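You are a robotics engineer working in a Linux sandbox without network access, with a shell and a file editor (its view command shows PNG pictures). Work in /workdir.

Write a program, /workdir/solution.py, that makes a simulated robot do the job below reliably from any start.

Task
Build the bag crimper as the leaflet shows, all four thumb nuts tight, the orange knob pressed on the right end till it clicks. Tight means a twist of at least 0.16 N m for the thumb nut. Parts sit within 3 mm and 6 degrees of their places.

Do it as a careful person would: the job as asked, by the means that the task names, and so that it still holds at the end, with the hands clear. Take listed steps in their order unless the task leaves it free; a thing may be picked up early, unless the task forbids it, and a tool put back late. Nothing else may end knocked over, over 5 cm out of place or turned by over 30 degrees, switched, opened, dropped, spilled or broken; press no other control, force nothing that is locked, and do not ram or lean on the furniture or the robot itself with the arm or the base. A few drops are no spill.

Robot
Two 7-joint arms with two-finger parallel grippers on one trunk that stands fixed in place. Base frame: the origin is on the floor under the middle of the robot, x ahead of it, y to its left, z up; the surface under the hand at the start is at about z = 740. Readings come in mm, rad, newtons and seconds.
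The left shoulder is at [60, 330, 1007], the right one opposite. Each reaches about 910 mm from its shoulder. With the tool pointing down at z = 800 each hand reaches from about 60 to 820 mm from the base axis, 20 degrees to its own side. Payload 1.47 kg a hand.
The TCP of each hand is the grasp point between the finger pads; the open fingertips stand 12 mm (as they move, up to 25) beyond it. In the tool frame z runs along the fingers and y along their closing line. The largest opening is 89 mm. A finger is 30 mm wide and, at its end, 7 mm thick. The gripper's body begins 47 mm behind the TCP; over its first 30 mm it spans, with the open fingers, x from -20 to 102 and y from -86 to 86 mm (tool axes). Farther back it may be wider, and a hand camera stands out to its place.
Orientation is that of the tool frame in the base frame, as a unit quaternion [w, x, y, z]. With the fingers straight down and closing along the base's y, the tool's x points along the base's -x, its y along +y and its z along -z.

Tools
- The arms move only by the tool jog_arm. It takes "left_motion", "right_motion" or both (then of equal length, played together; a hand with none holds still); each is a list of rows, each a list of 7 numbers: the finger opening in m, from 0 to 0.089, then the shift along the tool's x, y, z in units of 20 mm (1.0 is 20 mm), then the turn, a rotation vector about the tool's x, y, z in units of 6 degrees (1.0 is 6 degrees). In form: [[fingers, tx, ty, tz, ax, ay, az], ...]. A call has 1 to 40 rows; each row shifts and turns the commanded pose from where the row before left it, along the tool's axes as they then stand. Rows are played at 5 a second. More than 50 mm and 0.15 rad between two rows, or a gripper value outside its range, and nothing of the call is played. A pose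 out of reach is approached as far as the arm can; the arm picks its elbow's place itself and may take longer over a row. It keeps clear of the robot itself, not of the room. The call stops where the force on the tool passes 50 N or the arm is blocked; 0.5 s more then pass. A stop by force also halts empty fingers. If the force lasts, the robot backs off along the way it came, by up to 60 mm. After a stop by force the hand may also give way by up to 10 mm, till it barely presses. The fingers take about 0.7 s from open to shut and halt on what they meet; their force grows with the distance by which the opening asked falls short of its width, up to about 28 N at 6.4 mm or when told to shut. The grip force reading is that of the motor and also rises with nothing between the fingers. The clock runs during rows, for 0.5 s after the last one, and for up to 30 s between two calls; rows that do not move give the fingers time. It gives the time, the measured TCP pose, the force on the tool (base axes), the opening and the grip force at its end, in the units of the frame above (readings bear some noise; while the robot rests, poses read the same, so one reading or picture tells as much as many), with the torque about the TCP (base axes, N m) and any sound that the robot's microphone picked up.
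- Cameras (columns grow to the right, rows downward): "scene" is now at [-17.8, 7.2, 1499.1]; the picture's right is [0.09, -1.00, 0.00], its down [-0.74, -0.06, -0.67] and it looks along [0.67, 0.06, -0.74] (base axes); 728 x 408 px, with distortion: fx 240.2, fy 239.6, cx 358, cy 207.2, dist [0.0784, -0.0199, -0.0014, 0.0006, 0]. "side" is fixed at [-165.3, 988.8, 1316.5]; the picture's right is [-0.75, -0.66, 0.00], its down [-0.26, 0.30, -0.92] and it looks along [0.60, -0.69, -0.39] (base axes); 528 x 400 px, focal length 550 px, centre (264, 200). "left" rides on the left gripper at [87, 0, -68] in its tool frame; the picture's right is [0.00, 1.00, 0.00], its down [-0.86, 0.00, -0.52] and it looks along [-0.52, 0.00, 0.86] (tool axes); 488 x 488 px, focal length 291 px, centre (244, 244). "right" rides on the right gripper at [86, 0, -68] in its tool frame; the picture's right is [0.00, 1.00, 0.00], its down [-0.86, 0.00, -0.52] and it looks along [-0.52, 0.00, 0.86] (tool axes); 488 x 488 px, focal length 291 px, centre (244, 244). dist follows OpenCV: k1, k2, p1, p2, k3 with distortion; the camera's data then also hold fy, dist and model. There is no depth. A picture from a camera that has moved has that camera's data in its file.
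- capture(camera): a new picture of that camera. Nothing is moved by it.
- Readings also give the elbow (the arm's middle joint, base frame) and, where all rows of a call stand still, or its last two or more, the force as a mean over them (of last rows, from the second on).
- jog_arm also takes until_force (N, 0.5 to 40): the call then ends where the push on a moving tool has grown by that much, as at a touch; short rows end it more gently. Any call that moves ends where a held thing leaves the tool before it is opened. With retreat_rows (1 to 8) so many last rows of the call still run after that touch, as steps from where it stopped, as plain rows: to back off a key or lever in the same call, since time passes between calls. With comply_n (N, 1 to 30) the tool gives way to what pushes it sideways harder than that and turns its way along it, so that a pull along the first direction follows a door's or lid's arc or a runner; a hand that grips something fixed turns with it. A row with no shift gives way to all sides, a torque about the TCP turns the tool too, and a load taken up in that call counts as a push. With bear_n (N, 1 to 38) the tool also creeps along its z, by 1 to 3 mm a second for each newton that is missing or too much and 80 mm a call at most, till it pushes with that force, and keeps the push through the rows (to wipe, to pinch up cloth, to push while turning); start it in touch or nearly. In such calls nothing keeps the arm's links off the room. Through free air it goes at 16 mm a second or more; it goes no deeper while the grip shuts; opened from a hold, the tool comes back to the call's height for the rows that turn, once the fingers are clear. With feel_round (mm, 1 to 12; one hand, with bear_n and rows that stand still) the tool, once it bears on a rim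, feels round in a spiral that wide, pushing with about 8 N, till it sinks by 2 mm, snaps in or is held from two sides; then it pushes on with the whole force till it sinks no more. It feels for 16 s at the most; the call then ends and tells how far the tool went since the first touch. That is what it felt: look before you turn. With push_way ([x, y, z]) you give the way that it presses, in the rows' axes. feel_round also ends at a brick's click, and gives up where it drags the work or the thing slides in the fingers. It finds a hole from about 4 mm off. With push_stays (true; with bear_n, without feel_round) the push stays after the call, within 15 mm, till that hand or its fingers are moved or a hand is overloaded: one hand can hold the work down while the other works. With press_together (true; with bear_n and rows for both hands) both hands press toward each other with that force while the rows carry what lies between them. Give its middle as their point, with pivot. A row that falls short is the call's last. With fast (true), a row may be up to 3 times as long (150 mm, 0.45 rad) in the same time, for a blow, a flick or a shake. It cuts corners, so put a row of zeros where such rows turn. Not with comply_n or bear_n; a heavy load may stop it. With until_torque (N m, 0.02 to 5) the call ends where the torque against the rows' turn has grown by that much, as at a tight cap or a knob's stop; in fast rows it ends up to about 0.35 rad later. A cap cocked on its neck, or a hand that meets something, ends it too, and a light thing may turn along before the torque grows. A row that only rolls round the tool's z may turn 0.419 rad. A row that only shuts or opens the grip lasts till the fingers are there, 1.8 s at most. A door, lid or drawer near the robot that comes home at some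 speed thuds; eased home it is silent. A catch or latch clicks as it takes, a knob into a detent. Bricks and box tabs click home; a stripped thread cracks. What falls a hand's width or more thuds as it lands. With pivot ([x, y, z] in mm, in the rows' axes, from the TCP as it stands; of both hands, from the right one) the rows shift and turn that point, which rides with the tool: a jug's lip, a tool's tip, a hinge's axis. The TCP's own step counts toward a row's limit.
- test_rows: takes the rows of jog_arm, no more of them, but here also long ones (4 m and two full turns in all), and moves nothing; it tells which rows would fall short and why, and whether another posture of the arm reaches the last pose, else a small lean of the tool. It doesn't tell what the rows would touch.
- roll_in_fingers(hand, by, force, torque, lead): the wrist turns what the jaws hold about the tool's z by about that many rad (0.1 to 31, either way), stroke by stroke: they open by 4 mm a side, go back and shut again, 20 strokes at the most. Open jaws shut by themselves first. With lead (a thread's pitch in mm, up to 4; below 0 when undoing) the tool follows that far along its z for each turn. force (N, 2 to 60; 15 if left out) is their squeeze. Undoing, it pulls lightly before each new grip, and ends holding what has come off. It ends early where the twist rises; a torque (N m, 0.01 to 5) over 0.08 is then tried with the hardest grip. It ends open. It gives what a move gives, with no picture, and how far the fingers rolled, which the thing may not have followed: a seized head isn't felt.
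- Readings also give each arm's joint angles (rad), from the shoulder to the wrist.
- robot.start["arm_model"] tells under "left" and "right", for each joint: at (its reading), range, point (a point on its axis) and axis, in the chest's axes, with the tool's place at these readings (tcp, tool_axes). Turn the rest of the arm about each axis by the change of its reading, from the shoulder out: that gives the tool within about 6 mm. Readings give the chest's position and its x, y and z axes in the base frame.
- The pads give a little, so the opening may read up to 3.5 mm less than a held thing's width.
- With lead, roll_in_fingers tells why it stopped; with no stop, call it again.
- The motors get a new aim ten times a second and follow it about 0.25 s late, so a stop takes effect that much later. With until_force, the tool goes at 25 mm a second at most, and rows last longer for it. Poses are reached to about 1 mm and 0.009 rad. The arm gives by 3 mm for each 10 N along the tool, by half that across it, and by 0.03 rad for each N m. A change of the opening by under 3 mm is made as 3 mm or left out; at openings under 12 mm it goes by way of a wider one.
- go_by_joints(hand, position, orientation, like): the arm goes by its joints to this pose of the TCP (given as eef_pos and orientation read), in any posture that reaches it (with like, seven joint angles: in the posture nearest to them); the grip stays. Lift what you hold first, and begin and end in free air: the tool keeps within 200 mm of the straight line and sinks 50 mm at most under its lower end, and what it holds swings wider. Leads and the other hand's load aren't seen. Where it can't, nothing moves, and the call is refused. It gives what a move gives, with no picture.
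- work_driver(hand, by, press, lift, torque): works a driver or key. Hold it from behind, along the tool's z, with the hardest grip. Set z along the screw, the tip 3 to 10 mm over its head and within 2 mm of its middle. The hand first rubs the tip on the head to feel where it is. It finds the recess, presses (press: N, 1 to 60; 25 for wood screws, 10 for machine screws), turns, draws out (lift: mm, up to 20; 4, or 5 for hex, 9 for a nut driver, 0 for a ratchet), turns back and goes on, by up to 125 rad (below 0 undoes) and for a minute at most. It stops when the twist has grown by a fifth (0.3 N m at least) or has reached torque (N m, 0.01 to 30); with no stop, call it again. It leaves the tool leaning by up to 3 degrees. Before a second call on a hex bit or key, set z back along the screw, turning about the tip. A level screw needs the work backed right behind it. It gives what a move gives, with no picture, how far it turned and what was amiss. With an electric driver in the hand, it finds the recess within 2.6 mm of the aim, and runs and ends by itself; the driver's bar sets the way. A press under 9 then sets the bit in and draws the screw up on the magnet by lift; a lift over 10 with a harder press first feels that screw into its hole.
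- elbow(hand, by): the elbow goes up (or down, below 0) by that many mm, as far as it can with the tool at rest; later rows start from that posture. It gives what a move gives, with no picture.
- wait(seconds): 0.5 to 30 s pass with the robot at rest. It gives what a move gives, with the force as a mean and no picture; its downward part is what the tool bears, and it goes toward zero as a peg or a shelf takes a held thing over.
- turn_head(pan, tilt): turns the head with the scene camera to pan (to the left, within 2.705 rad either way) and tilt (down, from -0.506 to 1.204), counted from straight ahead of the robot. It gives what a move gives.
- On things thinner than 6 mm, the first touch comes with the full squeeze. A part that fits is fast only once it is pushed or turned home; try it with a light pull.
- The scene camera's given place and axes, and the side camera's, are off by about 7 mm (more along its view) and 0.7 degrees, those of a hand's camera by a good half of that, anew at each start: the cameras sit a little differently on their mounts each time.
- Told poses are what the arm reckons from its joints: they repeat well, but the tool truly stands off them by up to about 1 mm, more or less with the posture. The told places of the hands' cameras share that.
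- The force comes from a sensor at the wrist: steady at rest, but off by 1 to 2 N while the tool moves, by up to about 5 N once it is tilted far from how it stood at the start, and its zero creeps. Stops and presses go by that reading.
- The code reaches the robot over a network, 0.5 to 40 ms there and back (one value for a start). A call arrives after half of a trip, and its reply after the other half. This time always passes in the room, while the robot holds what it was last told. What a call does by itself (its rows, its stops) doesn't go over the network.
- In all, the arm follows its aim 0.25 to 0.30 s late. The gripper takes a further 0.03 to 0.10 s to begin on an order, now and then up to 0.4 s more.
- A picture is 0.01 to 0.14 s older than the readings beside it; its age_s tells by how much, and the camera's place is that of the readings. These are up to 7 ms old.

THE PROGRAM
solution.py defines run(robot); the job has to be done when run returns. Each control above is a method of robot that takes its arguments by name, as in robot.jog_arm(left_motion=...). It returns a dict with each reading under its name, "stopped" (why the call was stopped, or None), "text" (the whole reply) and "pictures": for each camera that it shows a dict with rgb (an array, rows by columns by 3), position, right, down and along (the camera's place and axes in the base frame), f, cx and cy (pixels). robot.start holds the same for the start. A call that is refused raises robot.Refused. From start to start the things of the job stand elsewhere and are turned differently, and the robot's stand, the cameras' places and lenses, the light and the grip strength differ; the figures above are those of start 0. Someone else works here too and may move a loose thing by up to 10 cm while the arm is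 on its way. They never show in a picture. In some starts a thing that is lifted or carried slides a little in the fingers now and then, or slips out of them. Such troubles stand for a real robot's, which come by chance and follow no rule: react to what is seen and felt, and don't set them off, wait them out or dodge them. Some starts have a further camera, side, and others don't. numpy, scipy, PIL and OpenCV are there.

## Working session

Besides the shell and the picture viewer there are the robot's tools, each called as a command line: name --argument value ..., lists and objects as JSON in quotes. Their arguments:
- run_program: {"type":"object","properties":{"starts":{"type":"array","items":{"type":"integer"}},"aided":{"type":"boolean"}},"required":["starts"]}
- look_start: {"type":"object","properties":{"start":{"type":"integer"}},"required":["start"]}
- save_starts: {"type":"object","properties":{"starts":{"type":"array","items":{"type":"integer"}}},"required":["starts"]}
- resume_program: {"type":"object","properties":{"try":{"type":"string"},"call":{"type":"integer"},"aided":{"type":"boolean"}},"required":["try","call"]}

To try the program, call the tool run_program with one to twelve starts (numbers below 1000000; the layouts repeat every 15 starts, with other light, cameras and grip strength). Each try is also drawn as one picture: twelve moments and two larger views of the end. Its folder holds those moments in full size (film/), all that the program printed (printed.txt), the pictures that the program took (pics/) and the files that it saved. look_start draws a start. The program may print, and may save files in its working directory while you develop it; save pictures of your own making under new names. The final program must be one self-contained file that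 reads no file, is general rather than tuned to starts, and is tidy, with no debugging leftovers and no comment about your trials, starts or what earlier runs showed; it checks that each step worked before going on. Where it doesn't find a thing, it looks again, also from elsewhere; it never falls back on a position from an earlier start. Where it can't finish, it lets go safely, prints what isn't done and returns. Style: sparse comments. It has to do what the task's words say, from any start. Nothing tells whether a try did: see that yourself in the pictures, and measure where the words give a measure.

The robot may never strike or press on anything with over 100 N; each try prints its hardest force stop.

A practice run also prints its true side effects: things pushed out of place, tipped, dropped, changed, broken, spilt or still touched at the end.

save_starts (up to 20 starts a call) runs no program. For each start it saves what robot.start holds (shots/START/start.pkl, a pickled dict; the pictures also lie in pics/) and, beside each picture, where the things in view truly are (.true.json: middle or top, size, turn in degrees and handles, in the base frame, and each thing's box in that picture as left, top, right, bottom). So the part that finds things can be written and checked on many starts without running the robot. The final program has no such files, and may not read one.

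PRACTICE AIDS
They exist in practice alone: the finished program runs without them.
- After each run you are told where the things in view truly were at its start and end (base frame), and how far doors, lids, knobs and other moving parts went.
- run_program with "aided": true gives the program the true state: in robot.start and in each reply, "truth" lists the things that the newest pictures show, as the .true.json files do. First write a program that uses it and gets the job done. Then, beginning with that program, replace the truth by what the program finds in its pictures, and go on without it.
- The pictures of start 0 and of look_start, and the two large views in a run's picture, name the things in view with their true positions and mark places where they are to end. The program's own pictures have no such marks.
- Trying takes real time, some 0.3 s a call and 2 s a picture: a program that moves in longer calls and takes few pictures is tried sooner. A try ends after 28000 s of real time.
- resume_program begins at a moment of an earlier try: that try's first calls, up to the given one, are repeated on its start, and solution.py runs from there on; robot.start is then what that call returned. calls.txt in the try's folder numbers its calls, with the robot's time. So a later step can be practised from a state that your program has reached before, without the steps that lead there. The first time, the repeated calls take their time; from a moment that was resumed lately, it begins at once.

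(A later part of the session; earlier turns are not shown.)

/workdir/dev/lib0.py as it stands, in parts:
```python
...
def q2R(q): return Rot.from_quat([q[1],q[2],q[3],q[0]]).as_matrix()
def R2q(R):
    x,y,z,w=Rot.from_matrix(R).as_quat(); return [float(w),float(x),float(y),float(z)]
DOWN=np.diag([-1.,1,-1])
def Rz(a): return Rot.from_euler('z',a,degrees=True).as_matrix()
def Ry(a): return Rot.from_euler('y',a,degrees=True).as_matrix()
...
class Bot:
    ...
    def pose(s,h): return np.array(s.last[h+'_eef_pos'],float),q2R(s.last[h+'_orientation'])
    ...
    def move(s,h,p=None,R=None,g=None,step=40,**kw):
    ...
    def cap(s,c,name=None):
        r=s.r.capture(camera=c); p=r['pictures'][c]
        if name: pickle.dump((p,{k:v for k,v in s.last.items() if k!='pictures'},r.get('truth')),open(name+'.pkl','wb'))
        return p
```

View /workdir/pics/v.png

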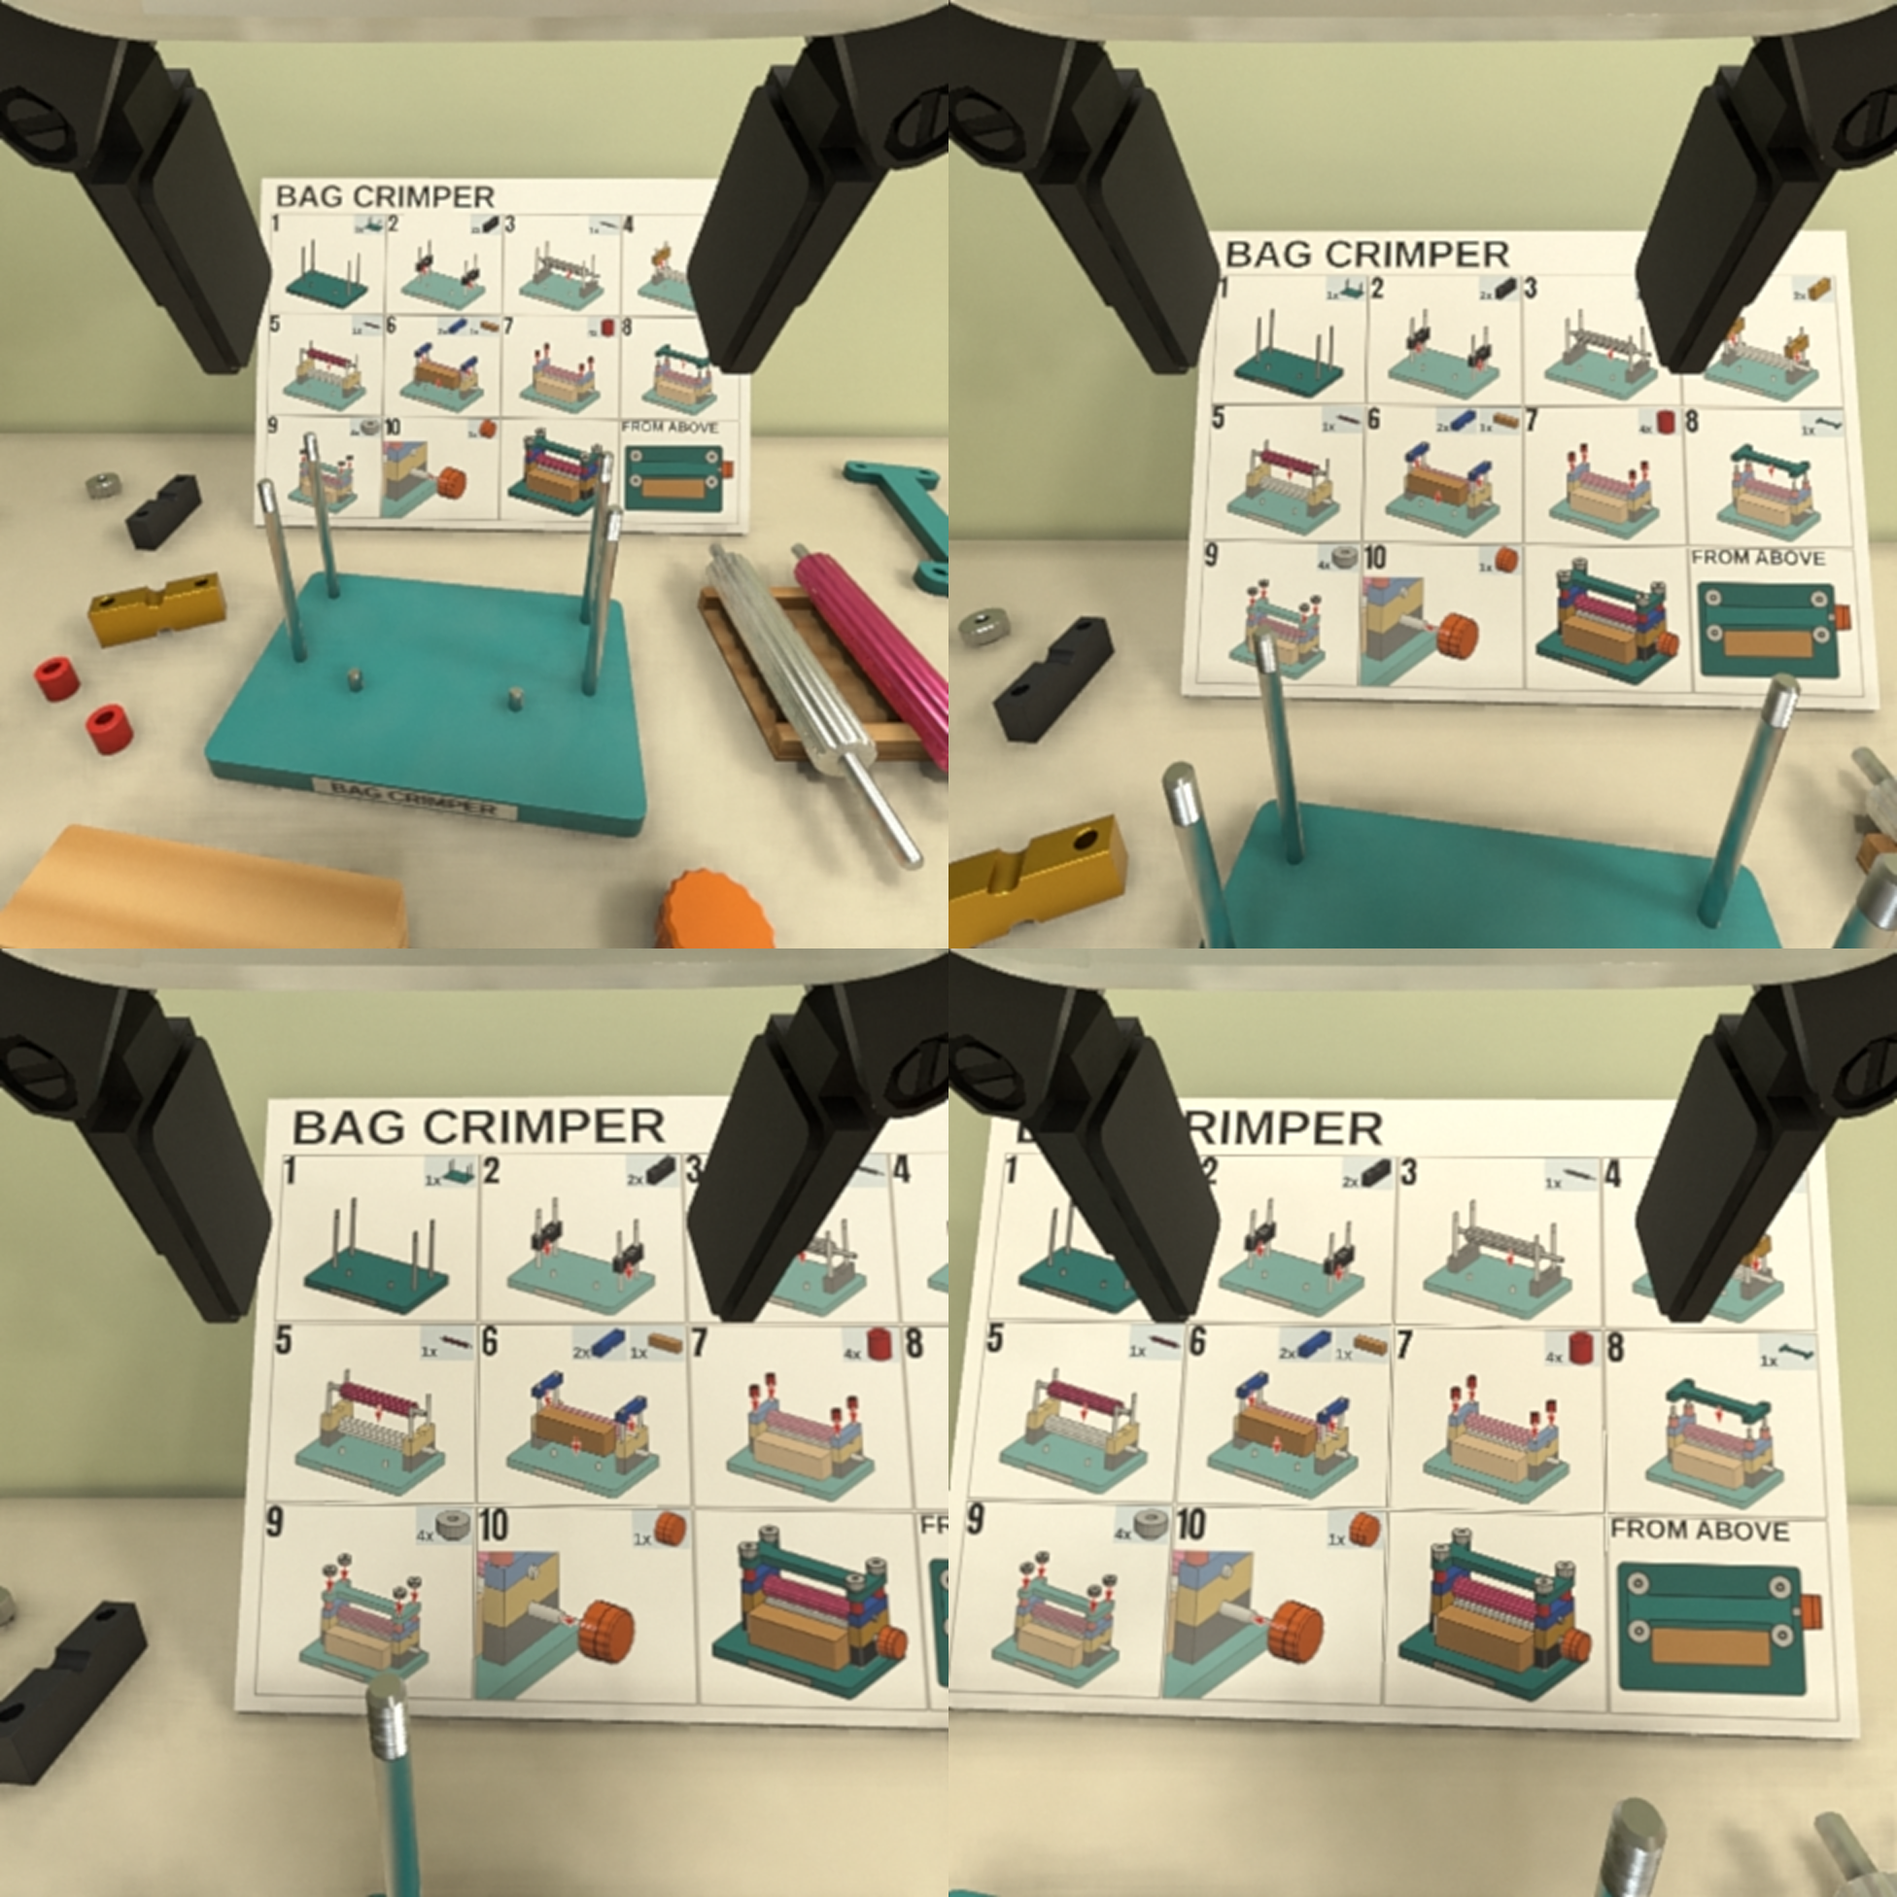

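```bash
cd /workdir
python3 - <<'E'
import pickle,numpy as np,sys
sys.path.insert(0,'dev')
from lib0 import *
for s in range(0,15,3):
    d=pickle.load(open(f'shots/{s}/start.pkl','rb'))
    for h in('left','right'):
        R=q2R(d[h+'_orientation']);p=np.array(d[h+'_eef_pos']);c=d['pictures'][h]
        print(s,h,np.round(R.T@(c['position']-p),1),np.round(R.T@c['along'],4),np.round(R.T@c['right'],4))
E
cat > dev/t2.py <<'E'
def run(robot):
    b=Bot(robot)
    def still(h):
        b.last=robot.jog_arm(**{h+'_motion':[[b.g[h]/1000,0,0,0,0,0,0]]*2}); print('  still',b.last[h+'_eef_pos'],b.last[h+'_orientation'])
    def look(h,tgt,yaw,tilt,dist,name):
        R=Rz(yaw)@Ry(tilt)@DOWN
        along=R@np.array([-0.517,0,0.856]); cam=np.array(tgt)-along*dist
        b.move(h,cam-R@np.array([86.5,0,-68]),R); b.cap(h,name)
    b.move('right',[440,-300,1000],DOWN); still('right'); still('right')
    b.last=robot.wait(seconds=1); print(b.last['right_eef_pos'])
    look('left',[470,409,760],0,25,170,'lb1'); still('left')
    look('left',[470,409,760],0,-10,170,'lb2')
    look('left',[546,424,750],0,25,160,'cv1')
    look('left',[556,231,760],0,25,160,'db1')
    look('left',[630,191,750],0,20,150,'nut1')
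    look('left',[630,191,750],0,-25,150,'nut2')
    look('left',[549,-2,770],0,10,220,'fb1')
    b.move('left',[450,250,1000],DOWN)
    look('right',[520,-200,750],0,25,170,'kn1')
    look('right',[520,-200,750],0,-25,170,'kn2')
    look('right',[660,-310,760],0,20,250,'ro1')
    look('right',[857,-489,750],0,-10,250,'br1')
    look('right',[685,-80,800],0,10,300,'ba1')
    b.move('right',[450,-100,1000],DOWN)
    b.move('left',[450,200,950],Rz(-90)@Ry(-55)@DOWN); b.cap('left','g1')
    b.move('right',R=Rz(90)@DOWN); b.cap('left','g2')
    b.move('right',g=18); still('right'); b.cap('left','g3')
    b.move('right',R=DOWN); b.cap('left','g4');b.cap('right','g5')
    print(robot.test_rows(right_motion=[[0.05,-25,0,10,0,0,0]])['text'])
E
cat dev/lib0.py dev/t2.py > solution.py
```

```text
0 left [ 86.3   0.  -68. ] [-5.167e-01 -5.000e-04  8.562e-01] [0.0016 1.     0.0016]
0 right [ 86.5   0.5 -68.9] [-5.158e-01 -2.000e-04  8.568e-01] [0.0016 1.     0.0013]
3 left [ 86.3   0.3 -67.8] [-5.164e-01 -1.000e-04  8.563e-01] [9.e-04 1.e+00 7.e-04]
3 right [ 87.3  -0.  -68.4] [-0.5163 -0.0013  0.8563] [5.0e-04 1.0e+00 1.8e-03]
6 left [ 86.8   0.1 -67.7] [-0.5177 -0.0026  0.8555] [-3.0e-04  1.0e+00  2.9e-03]
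6 right [ 86.3  -0.1 -68.5] [-0.5163 -0.003   0.8564] [-0.001  1.     0.003]
9 left [ 86.7  -0.3 -67.9] [-0.5158 -0.0034  0.8567] [-0.0034  1.      0.0019]
9 right [ 85.7  -0.  -68.7] [-0.5151 -0.0026  0.8571] [-0.0015  1.      0.0021]
12 left [ 86.8  -0.2 -67.7] [-5.171e-01  5.000e-04  8.559e-01] [ 2.e-04  1.e+00 -5.e-04]
12 right [ 86.1   0.  -68.3] [-5.171e-01  6.000e-04  8.559e-01] [-4.e-04  1.e+00 -9.e-04]
```

run_program --starts '[0]'

```text
start 0: the program ran to its end; ended at 48 s after 42 calls; force stops 0; side effects: none; picture: runs/003_start0/film.png
truly, at the start (base frame, mm): crimper base middle [685.0, -80.0, 810.0], turned -98.0 degrees; feed block middle [549.0, -2.0, 762.0], turned -98.0 degrees; lower bearing middle [470.0, 409.0, 755.0], turned -165.0 degrees; lower bearing middle [857.0, 167.0, 755.0], turned 85.0 degrees; double bearing middle [735.0, 111.0, 755.0], turned 21.0 degrees; double bearing middle [556.0, 231.0, 755.0], turned -116.0 degrees; bearing cover middle [546.0, 424.0, 749.0], turned 37.0 degrees; bearing cover middle [652.0, 408.0, 749.0], turned 2.0 degrees; long axle roller middle [686.0, -281.0, 764.0], turned -89.0 degrees; pink roller middle [699.0, -343.0, 764.0], turned -89.0 degrees; spring sleeve middle [490.0, 306.0, 750.0], turned 78.0 degrees; spring sleeve middle [647.0, 97.0, 750.0], turned 158.0 degrees; spring sleeve middle [680.0, 147.0, 750.0], turned -114.0 degrees; spring sleeve middle [505.0, 107.0, 750.0], turned -149.0 degrees; crimper bridge middle [857.0, -489.0, 747.0], turned -13.0 degrees; thumb nut middle [630.0, 191.0, 748.0], turned -11.0 degrees
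truly, at the end (base frame, mm): crimper base middle [685.0, -80.0, 810.0], turned -98.0 degrees; feed block middle [549.0, -2.0, 762.0], turned -98.0 degrees; lower bearing middle [470.0, 409.0, 755.0], turned -165.0 degrees; lower bearing middle [857.0, 167.0, 755.0], turned 85.0 degrees; double bearing middle [735.0, 111.0, 755.0], turned 21.0 degrees; double bearing middle [556.0, 231.0, 755.0], turned -116.0 degrees; bearing cover middle [546.0, 424.0, 749.0], turned 37.0 degrees; bearing cover middle [652.0, 408.0, 749.0], turned 2.0 degrees; long axle roller middle [686.0, -281.0, 764.0], turned -89.0 degrees; pink roller middle [699.0, -343.0, 764.0], turned -89.0 degrees; spring sleeve middle [490.0, 306.0, 750.0], turned 78.0 degrees; spring sleeve middle [647.0, 97.0, 750.0], turned 158.0 degrees; spring sleeve middle [680.0, 147.0, 750.0], turned -114.0 degrees; spring sleeve middle [505.0, 107.0, 750.0], turned -149.0 degrees; crimper bridge middle [857.0, -489.0, 747.0], turned -13.0 degrees; thumb nut middle [630.0, 191.0, 748.0], turned -11.0 degrees
3] [ 0.11 -0.11 -0.23] F [0.0, 0.0, 0.0] open 88.7 None t 2.1
  still [439.9, -299.6, 999.7] [0.001, 0.002, 1.0, 0.001]
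  still [439.9, -299.6, 999.7] [0.001, 0.002, 1.0, 0.001]
[439.9, -299.6, 999.7]
move left [501.5 409.  830.8] err [ 0.4 -0.3  0.6] [-0.14  0.18 -0.09] F [0.2, 0.0, 0.7] open 88.7 None t 8.4
  still [501.3, 409.0, 830.8] [-0.217, 0.001, 0.976, 0.001]
move left [455.2 409.  836.1] err [ 0.5 -0.3 -0.1] [ 0.  -0.1  0. ] F [0.0, -0.4, 0.4] open 88.7 None t 11.1
move left [578.6 424.  810.9] err [ 0.   0.5 -0.1] [-0.09  0.07  0.14] F [0.5, -0.1, 0.2] open 88.7 None t 12.7
move left [588.6 231.  820.9] err [-0.5  0.6 -0.1] [ 0.25 -0.04  0.06] F [0.4, -0.3, -0.4] open 88.7 None t 14.2
move left [659.1 191.  803.7] err [ 0.3 -0.1  0.6] [-0.23  0.15  0.04] F [0.0, -0.1, -0.3] open 88.7 None t 15.4
move left [612.6 191.  808.5] err [-0.1 -0.2 -0.1] [ 0.11 -0.07  0.02] F [0.0, 0.2, 0.0] open 88.7 None t 17.5
move left [543.1  -2.  893.2] err [-0.2  0.7  0.9] [-0.02 -0.13 -0.23] F [0.3, 0.3, -0.6] open 88.7 None t 19.2
move left [ 450  250 1000] err [-0.2 -1.3 -0.9] [-0.23  0.    0.34] F [0.5, -0.1, 0.0] open 88.7 None t 22.1
move right [ 551.5 -200.   820.8] err [-1.5  0.3  0.7] [-0.34 -0.04  0.07] F [-0.2, 0.5, -0.1] open 88.7 None t 24.9
move right [ 486.  -200.   819.7] err [ 0.2 -0.2  0.3] [0.2  0.18 0.16] F [-0.1, 0.4, 0.4] open 88.7 None t 26.9
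move right [ 669.8 -310.   911.8] err [ 0.  -0.1 -1.1] [ 0.   -0.08  0.  ] F [-0.2, 0.2, -0.1] open 88.7 None t 29.9
move right [ 789.5 -489.   886.4] err [-0.1 -0.4 -0.6] [ 0.03  0.13 -0.34] F [0.2, 0.0, 0.2] open 88.7 None t 32.0
move right [650.2 -80.  997.8] err [  9.4 -37.6  -9.9] [ 0.01 -2.2   0.11] F [0.0, 0.6, 0.1] open 88.7 None t 34.9
move right [ 450 -100 1000] err [-0.7 -0.8 -0.1] [-0.11  0.11  0.34] F [0.2, 0.6, 0.2] open 88.7 None t 36.8
move left [450 200 950] err [-0.6 17.2 18. ] [15.27 15.33 29.1 ] F [-0.6, 0.0, -0.2] open 88.7 None t 40.1
move right [ 449.8 -100.8  999.9] err [-0.3  0.   0.4] [ 0.16  0.16 -8.6 ] F [0.1, -0.1, 0.5] open 88.7 None t 43.3
move right [ 449.5 -100.8 1000.3] err [ 0.  -0.4  0.1] [-0.16  0.01 -0.16] F [-0.2, 0.2, 0.1] open 17.7 None t 44.6
  still [449.5, -101.2, 1000.4] [-0.001, -0.651, 0.759, 0.001]
move right [ 449.5 -101.2 1000.4] err [ 0.  -0.1  0.3] [ 0.11 -0.23  0.  ] F [-0.2, 0.0, 0.0] open 17.7 None t 48.3
right hand would fall short: row 1 (row 1: the arm is stretched; short by 231.0 mm and 0.0 rad; no clear posture reaches the last pose from here)
```

```bash
cd /workdir; cat > dev/mont.py <<'E'
import pickle,cv2,numpy as np,sys
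def mont(ims,cols,out,names=None):
    h=max(i.shape[0] for i in ims);w=max(i.shape[1] for i in ims)
    rows=(len(ims)+cols-1)//cols; M=np.zeros((rows*h,cols*w,3),np.uint8)
    for k,i in enumerate(ims):
        i=np.ascontiguousarray(i)
        if names: cv2.putText(i,str(names[k]),(4,16),0,0.5,(255,0,0),1)
        M[k//cols*h:k//cols*h+i.shape[0],k%cols*w:k%cols*w+i.shape[1]]=i
    cv2.imwrite(out,M[:,:,::-1])
if __name__=='__main__':
    d=sys.argv[1];cols=int(sys.argv[2]);sc=float(sys.argv[3]);ims=[]
    for n in sys.argv[4:]:
        nm,*crop=n.split(':')
        im=pickle.load(open(f'{d}/{nm}.pkl','rb'))[0]['rgb'][::-1,::-1]
        if crop: x0,y0,x1,y1=map(int,crop[0].split(',')); im=im[y0:y1,x0:x1]
        ims.append(cv2.resize(im,None,fx=sc,fy=sc,interpolation=cv2.INTER_CUBIC))
    mont(ims,cols,'/workdir/pics/v.png',sys.argv[4:])
E
python3 dev/mont.py runs/003_start0 4 1 lb1 lb2 cv1 db1 nut1 nut2 fb1 kn1 kn2 ro1 br1 ba1 g1 g2 g3 g4
```

```text
(no output)
```

View /workdir/pics/v.png

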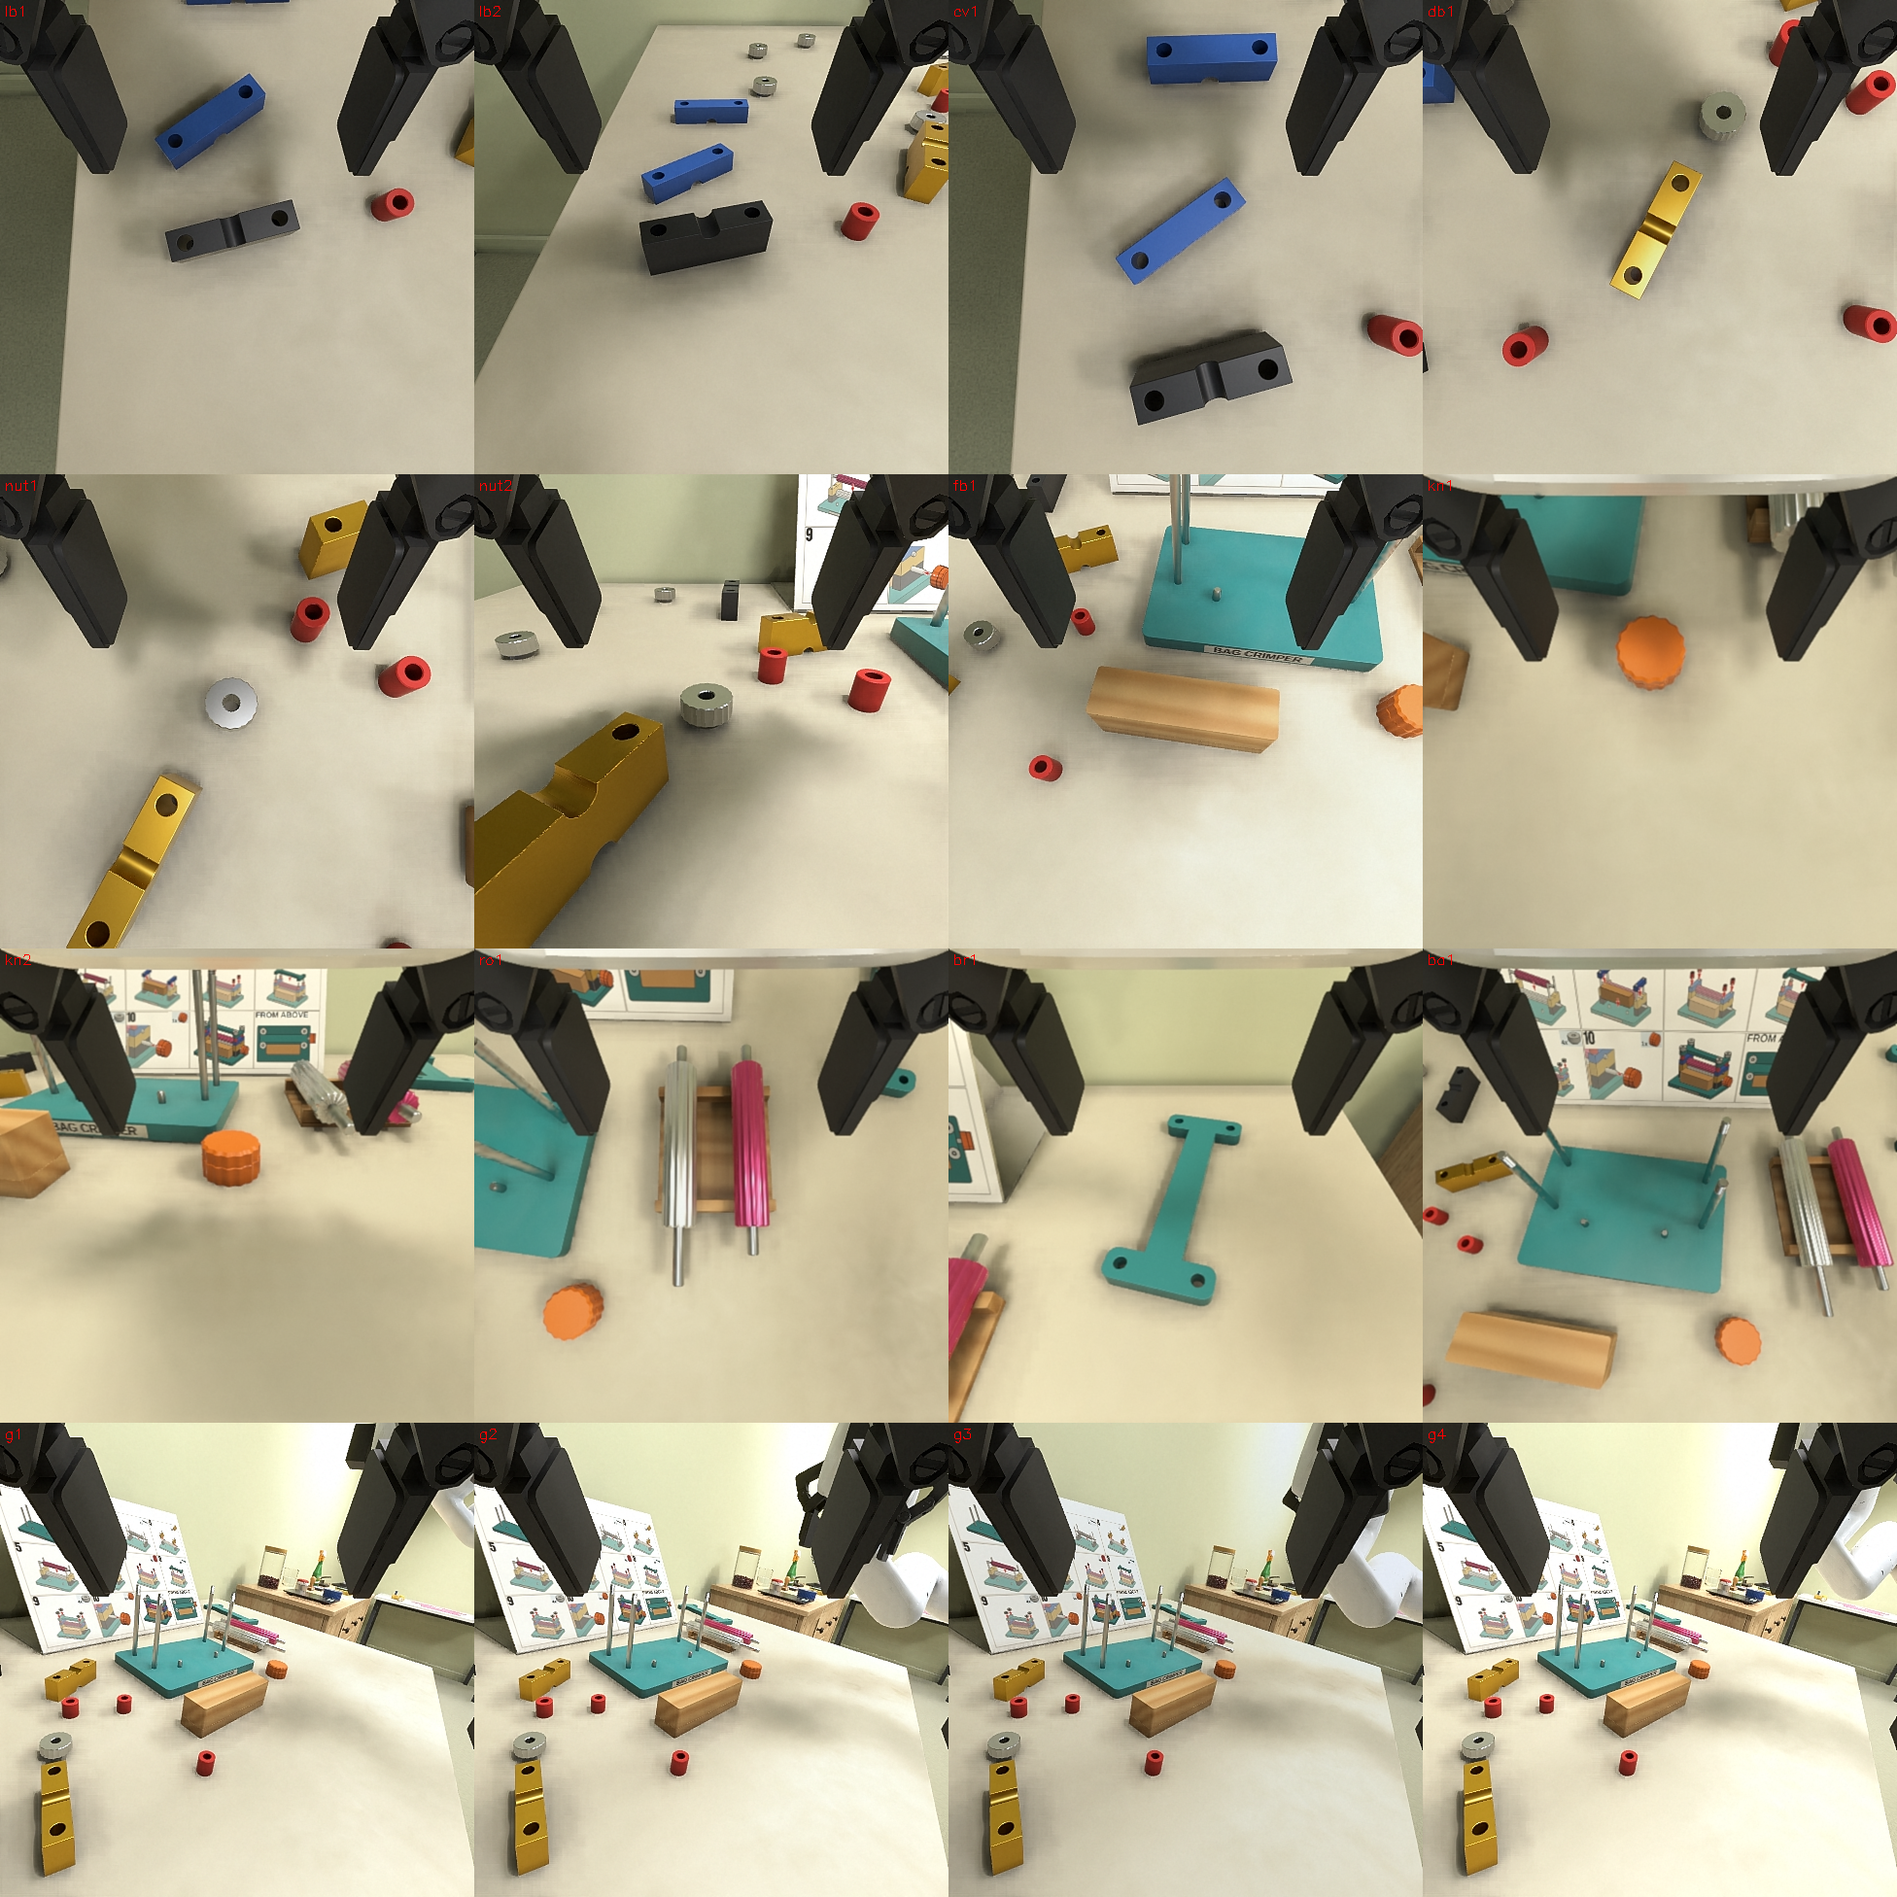

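```bash
cd /workdir; python3 - <<'E'
import pickle,numpy as np,sys
sys.path.insert(0,'dev')
from lib0 import *
np.set_printoptions(suppress=True,linewidth=160)
for n in 'lb1 lb2 cv1 db1 nut1 nut2 fb1 kn1 kn2 ro1 br1 ba1 g1 g2 g3 g4 g5'.split():
    c,d,_=pickle.load(open(f'runs/003_start0/{n}.pkl','rb'))
    h='left' if np.linalg.norm(c['position']-d['left_eef_pos'])<130 else 'right'
    R=q2R(d[h+'_orientation']);p=np.array(d[h+'_eef_pos'])
    print(n,h,np.round(R.T@(c['position']-p),1),np.round(R.T@c['along'],4),np.round(R.T@c['right'],4),c['age_s'],d[h+'_joint angles'])
d=pickle.load(open('shots/0/start.pkl','rb'))
m=d['arm_model']
def fk(h,q):
    a=m[h];R=np.eye(3);p=np.zeros(3)
    for i in range(7):
        Ri=Rot.from_rotvec(np.array(a['axis'][i])*(q[i]-a['at'][i])).as_matrix();c=np.array(a['point'][i])
        p=p+R@(c-Ri@c);R=R@Ri
    return R@a['tcp']+p+[0,0,1007],R@np.array(a['tool_axes']).T
for h in('left','right'):
    print(h,fk(h,np.zeros(7)))
c,d,_=pickle.load(open(f'runs/003_start0/br1.pkl','rb'))
print(fk('right',d['right_joint angles'])[0],d['right_eef_pos'])
E
```

```text
lb1 left [ 86.1  -0.7 -67.9] [-0.5158 -0.0005  0.8566] [0.0008 1.     0.0009] 0.049 [2.119, -0.771, -2.054, 1.796, -0.628, 1.491, -2.833]
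lb2 left [ 86.3  -0.2 -67.8] [-0.5171 -0.0008  0.8559] [0.0026 1.     0.0025] 0.03 [1.194, -0.539, -1.463, 2.559, -0.874, 0.651, -2.726]
cv1 left [ 86.3  -0.1 -67.8] [-0.5155 -0.0005  0.8569] [0.0006 1.     0.001 ] 0.041 [2.372, -0.977, -2.194, 1.393, -0.698, 1.607, -2.889]
db1 left [ 85.9  -0.3 -68.2] [-0.5153 -0.002   0.857 ] [0.0007 1.     0.0027] 0.029 [2.688, -1.016, -2.157, 1.33, -0.618, 1.607, -2.599]
nut1 left [ 86.1  -0.2 -67.9] [-0.5155 -0.0007  0.857 ] [0.0018 1.     0.0018] 0.042 [2.969, -1.218, -2.215, 0.857, -0.703, 1.679, -2.656]
nut2 left [ 86.1  -0.5 -67.5] [-0.5159  0.0007  0.8567] [0.0025 1.     0.0007] 0.034 [2.525, -0.611, -2.251, 2.098, -1.319, 0.508, -1.909]
fb1 left [ 86.1  -0.4 -67.7] [-0.5146 -0.      0.8574] [0.0016 1.     0.0011] 0.045 [3.004, -0.874, -2.059, 1.405, -0.628, 1.419, -2.194]
kn1 right [ 86.9   0.3 -68.9] [-0.5153  0.0003  0.857 ] [0.0008 1.     0.0003] 0.047 [2.669, -0.902, -2.169, 1.529, -0.532, 1.497, -2.541]
kn2 right [ 86.2   0.4 -68.6] [-0.5171  0.0015  0.8559] [0.0031 1.     0.0002] 0.033 [2.264, -0.15, -2.066, 2.555, -1.19, 0.211, -1.841]
ro1 right [ 86.9   0.7 -68.5] [-0.5169 -0.001   0.856 ] [0.0017 1.     0.0022] 0.022 [2.908, -1.115, -2.269, 0.627, -0.675, 1.925, -2.894]
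br1 right [ 86.4   0.2 -68.7] [-0.517   0.0004  0.856 ] [0.0025 1.     0.0009] 0.029 [2.559, -1.395, -1.56, 0.654, -1.485, 1.543, -3.058]
ba1 right [ 87.    0.5 -68.8] [-0.5156 -0.0003  0.8569] [0.0019 1.     0.0015] 0.052 [3.056, -1.176, -1.569, 0.696, -1.222, 1.979, -2.461]
g1 left [ 86.    0.  -67.8] [-0.5177  0.0013  0.8556] [ 0.0022  1.     -0.0002] 0.05 [1.768, -2.018, -1.061, 2.447, -1.318, 1.595, -3.063]
g2 left [ 86.2   0.2 -67.6] [-0.5181  0.0016  0.8553] [ 0.0021  1.     -0.0006] 0.022 [1.766, -2.018, -1.061, 2.45, -1.318, 1.593, -3.061]
g3 left [ 86.2   0.  -67.6] [-0.5181  0.0029  0.8553] [ 0.0041  1.     -0.0008] 0.037 [1.766, -2.018, -1.061, 2.449, -1.318, 1.595, -3.063]
g4 left [ 86.1   0.1 -67.6] [-0.518   0.0028  0.8553] [ 0.004   1.     -0.0009] 0.045 [1.766, -2.018, -1.063, 2.449, -1.318, 1.593, -3.063]
g5 right [ 86.8   0.5 -68.6] [-0.5163 -0.0016  0.8565] [0.0004 1.     0.0021] 0.046 [2.634, -1.587, -0.916, 1.904, -1.347, 2.189, -1.679]
left (array([ -40.92384058,  330.07680331, 1889.33426684]), array([[-1.00000013, -0.00003009,  0.00005422],
       [ 0.00002994, -1.00000005, -0.00000219],
       [ 0.00005425, -0.00000223,  1.00000017]]))
right (array([ -41.01315105, -329.99880135, 1889.29040108]), array([[-1.00000842,  0.00024611, -0.00000719],
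       [-0.00024338, -1.00000978,  0.0000516 ],
       [ 0.00000101,  0.00005667,  1.00000305]]))
[ 789.83723575 -488.90945141  886.36002643] [789.4, -489.4, 885.8]
```

View /workdir/runs/003_start0/film.png

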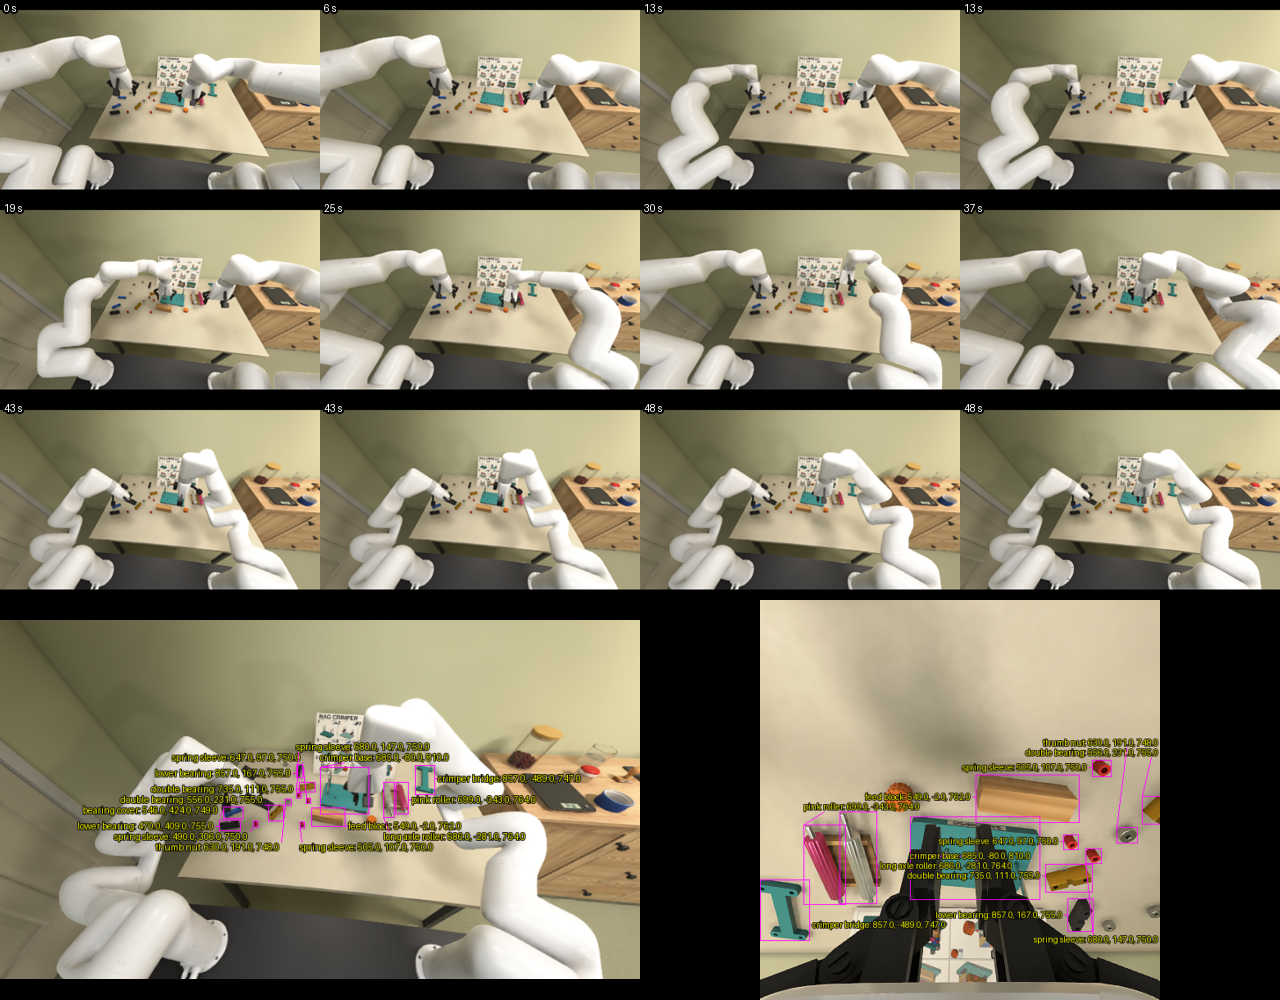

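```bash
cd /workdir; cat > dev/kin.py <<'E'
import numpy as np
from scipy.spatial.transform import Rotation as Rot
def skew(a): return np.array([[0,-a[2],a[1]],[a[2],0,-a[0]],[-a[1],a[0],0.]])
class Kin:
    def __init__(s,start,hand):
        m=start['arm_model'][hand]
        s.at=np.array(m['at']); s.lo,s.hi=np.array(m['range']).T
        s.point=np.array(m['point'])+start['chest position']
        s.axis=np.array(m['axis']); s.axis/=np.linalg.norm(s.axis,axis=1)[:,None]
        s.K=np.array([skew(a) for a in s.axis]); s.K2=s.K@s.K
        s.tcp=np.array(m['tcp'])+start['chest position']
        s.R0=Rot.from_matrix(np.array(m['tool_axes']).T).as_matrix()
        s.side=1 if hand=='left' else -1
    def fk(s,q):
        q=np.atleast_2d(q)-s.at; n=len(q)
        R=np.tile(np.eye(3),(n,1,1)); p=np.zeros((n,3)); P=[];A=[]
        for i in range(7):
            P.append(R@s.point[i]+p); A.append(R@s.axis[i])
            R=R@(np.eye(3)+np.sin(q[:,i,None,None])*s.K[i]+(1-np.cos(q[:,i,None,None]))*s.K2[i])
            p=P[-1]-R@s.point[i]
        return R@s.tcp+p,R@s.R0,np.stack(P,1),np.stack(A,1)
    def seed(s,p,R):
        d=p-s.point[0]; az=-s.side*np.arctan2(d[:,1],d[:,0])
        q=np.tile([0,0.2,0,1.3,0,1.1,0.],(len(p),1)); q[:,0]=az
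        return q
    def ik(s,p,R,q=None,iters=60):
        p=np.atleast_2d(p).astype(float); R=np.reshape(R,(-1,3,3))
        if q is None:
            q=s.seed(p,R)
            _,Rq,_,A=s.fk(q)
            M=np.swapaxes(Rq,1,2)@R
            q[:,6]=np.arctan2(M[:,1,0]-M[:,0,1],M[:,0,0]+M[:,1,1])*np.sign((A[:,6]*Rq[:,:,2]).sum(1))
        q=np.array(np.broadcast_to(q,(len(p),7)))
        lo,hi=s.lo+0.1,s.hi-0.1
        for it in range(iters):
            pq,Rq,P,A=s.fk(q)
            e=np.hstack([(p-pq)/250,Rot.from_matrix(R@np.swapaxes(Rq,1,2)).as_rotvec()])
            J=np.swapaxes(np.concatenate([np.cross(A,pq[:,None]-P)/250,A],2),1,2)
            Jp=np.swapaxes(J,1,2)@np.linalg.inv(J@np.swapaxes(J,1,2)+1e-3*np.eye(6))
            g=-0.15*q*[0,0,1,0,0.3,0,0]+0.5*(np.maximum(lo+0.3-q,0)-np.maximum(q-hi+0.3,0))
            if it>iters-12: g*=0
            dq=g+(Jp@(e-(J@g[...,None])[...,0])[...,None])[...,0]
            q=np.clip(q+dq/np.maximum(1,np.abs(dq).max(1)/0.35)[:,None],lo,hi)
        return q,np.linalg.norm(e,axis=1)*250
E
python3 - <<'E'
import pickle,numpy as np,sys,time
sys.path.insert(0,'dev')
from lib0 import *
from kin import *
np.set_printoptions(suppress=True,linewidth=160,precision=2)
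d=pickle.load(open('shots/0/start.pkl','rb'))
for h in ('left','right'):
    k=Kin(d,h)
    print(k.fk(np.zeros(7))[2][0]-k.point[0]); 
    print(k.ik([550,0,800],Rz(180)@DOWN), k.ik([550,0,800],DOWN))
k=Kin(d,'left')
for z in (762,800,850,900,950):
    out=[]
    for tilt in (0,10,20,30,40,50,60,70):
        r=np.arange(600,900,3.);p=np.c_[60+r,330+0*r,z+0*r]
        R=np.tile(Ry(-tilt)@Rz(180)@DOWN,(len(r),1,1))
        t=time.time();q,e=k.ik(p,R);out.append(r[e<0.5].max())
    print(z,out,time.time()-t)
E
```

```text
[[   0.      0.      0.  ]
 [   0.      0.      0.  ]
 [  -0.01   -0.01  293.02]
 [  52.53    0.03  292.99]
 [ -24.97    0.03  635.49]
 [ -24.97    0.03  635.49]
 [-100.95    0.02  732.53]]
(array([[ 0.59,  0.6 , -0.  ,  1.71, -0.  ,  0.84,  0.59]]), array([0.])) (array([[ 0.59,  0.6 , -0.  ,  1.71, -0.  ,  0.84, -2.55]]), array([0.]))
[[   0.      0.      0.  ]
 [   0.      0.      0.  ]
 [   0.02   -0.03  293.03]
 [  52.47   -0.02  292.99]
 [ -25.06    0.05  635.52]
 [ -25.06    0.05  635.52]
 [-100.99   -0.02  732.5 ]]
(array([[ 0.59,  0.6 , -0.  ,  1.71, -0.  ,  0.84,  0.59]]), array([0.])) (array([[ 0.59,  0.6 , -0.  ,  1.71, -0.  ,  0.84, -2.55]]), array([0.]))
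762 [np.float64(723.0), np.float64(765.0), np.float64(804.0), np.float64(834.0), np.float64(855.0), np.float64(870.0), np.float64(873.0), np.float64(864.0)] 0.03942990303039551
800 [np.float64(723.0), np.float64(765.0), np.float64(804.0), np.float64(837.0), np.float64(861.0), np.float64(876.0), np.float64(882.0), np.float64(876.0)] 0.038678646087646484
850 [np.float64(717.0), np.float64(762.0), np.float64(801.0), np.float64(837.0), np.float64(864.0), np.float64(882.0), np.float64(891.0), np.float64(891.0)] 0.042209625244140625
900 [np.float64(708.0), np.float64(753.0), np.float64(795.0), np.float64(834.0), np.float64(864.0), np.float64(885.0), np.float64(897.0), np.float64(897.0)] 0.038901329040527344
950 [np.float64(696.0), np.float64(741.0), np.float64(786.0), np.float64(825.0), np.float64(858.0), np.float64(885.0), np.float64(897.0), np.float64(897.0)] 0.036005496978759766
```

```bash
cd /workdir; cat >> dev/lib0.py <<'E'
    def go(s,h,p,R):
        k=Kin(s.r.start,h) if not hasattr(s,'k'+h) else getattr(s,'k'+h); setattr(s,'k'+h,k)
        q,e=k.ik(p,R)
        if e[0]>1: print('no ik',p,e); return False
        t0=s.last['t']
        try: s.last=s.r.go_by_joints(hand=h,position=[float(v) for v in p],orientation=R2q(R),like=[float(v) for v in q[0]])
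        except s.r.Refused as ex: print('refused',ex); return False
        p1,R1=s.pose(h)
        print('go',h,np.round(p,0),'err',np.round(p1-p,1),np.round(np.degrees(Rot.from_matrix(R1@R.T).as_rotvec()),2),'dq',np.abs(np.array(s.last[h+'_joint angles'])-q[0]).max().round(2),s.last['stopped'],'dt',round(s.last['t']-t0,1))
        return True
    def look(s,h,tgt,yaw,tilt,dist,name):
        R=Rz(yaw)@Ry(tilt)@DOWN
        along=R@np.array([-0.517,0,0.856]); cam=np.array(tgt)-along*dist
        if s.go(h,cam-R@np.array([86.5,0,-68]),R): s.cap(h,name)
E
sed -i 's/if name: pickle.dump((p,{k:v for k,v in s.last.items()/if name: pickle.dump((p,{k:v for k,v in {**s.last,**r}.items()/' dev/lib0.py
cat > dev/t3.py <<'E'
def run(robot):
    b=Bot(robot)
    b.go('right',[400,-450,1000],Rz(180)@DOWN)
    print(b.last['text'][-300:])
    i=0
    for tgt,yaw,tilt,dist in [([590,300,750],0,10,280),([590,300,750],90,10,260),([590,300,750],180,10,260),([590,300,750],270,10,260),
        ([590,170,750],180,-10,200),([590,170,750],90,20,200),([500,380,750],180,0,190),([500,380,750],90,30,190),([630,191,750],200,-20,160)]:
        b.look('left',tgt,yaw,tilt,dist,f'L{i}'); i+=1
    b.go('left',[550,100,1000],Rz(180)@DOWN)
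    for tgt,yaw,tilt,dist in [([660,-50,790],0,0,300),([660,-50,790],90,10,280),([600,-30,770],170,-10,290),([660,-50,790],280,-10,300)]:
        b.look('left',tgt,yaw,tilt,dist,f'L{i}'); i+=1
    b.go('left',[450,350,1000],Rz(180)@DOWN)
    b.cap('left','F89')
    for g in (60,40,28,18,0):
        b.move('left',g=g); b.last=robot.wait(seconds=1); b.cap('left',f'F{g}'); print(b.last['left_opening'])
    b.move('left',g=89)
    i=0
    b.go('right',[550,-250,1000],Rz(180)@DOWN)
    for tgt,yaw,tilt,dist in [([680,-100,790],0,0,300),([680,-100,790],90,-10,300),([660,-100,790],190,-10,310),([680,-100,790],270,10,300),
        ([690,-310,760],180,0,280),([690,-310,760],90,0,260),([690,-310,760],270,0,260),([520,-200,750],180,0,200),([520,-200,750],270,-30,180),([800,-480,750],190,-25,260),([857,-490,750],20,0,260)]:
        b.look('right',tgt,yaw,tilt,dist,f'R{i}'); i+=1
    b.go('right',[450,-150,1000],Rz(180)@DOWN)
    b.go('left',[450,250,1000],Rz(180)@DOWN)
    b.go('left',[450,130,1060],Rz(90)@Ry(110)@DOWN); b.cap('left','G1')
    b.go('right',[450,-150,1000],Rz(90)@DOWN); b.cap('left','G2')
    b.move('right',g=18); b.last=robot.wait(seconds=1); b.cap('left','G3')
    b.go('right',[450,-150,1000],Rz(180)@DOWN); b.cap('left','G4')
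    b.go('right',[450,-150,1000],Rz(270)@DOWN); b.cap('left','G5')
E
cat dev/kin.py dev/lib0.py dev/t3.py > solution.py
```

```text
(no output)
```

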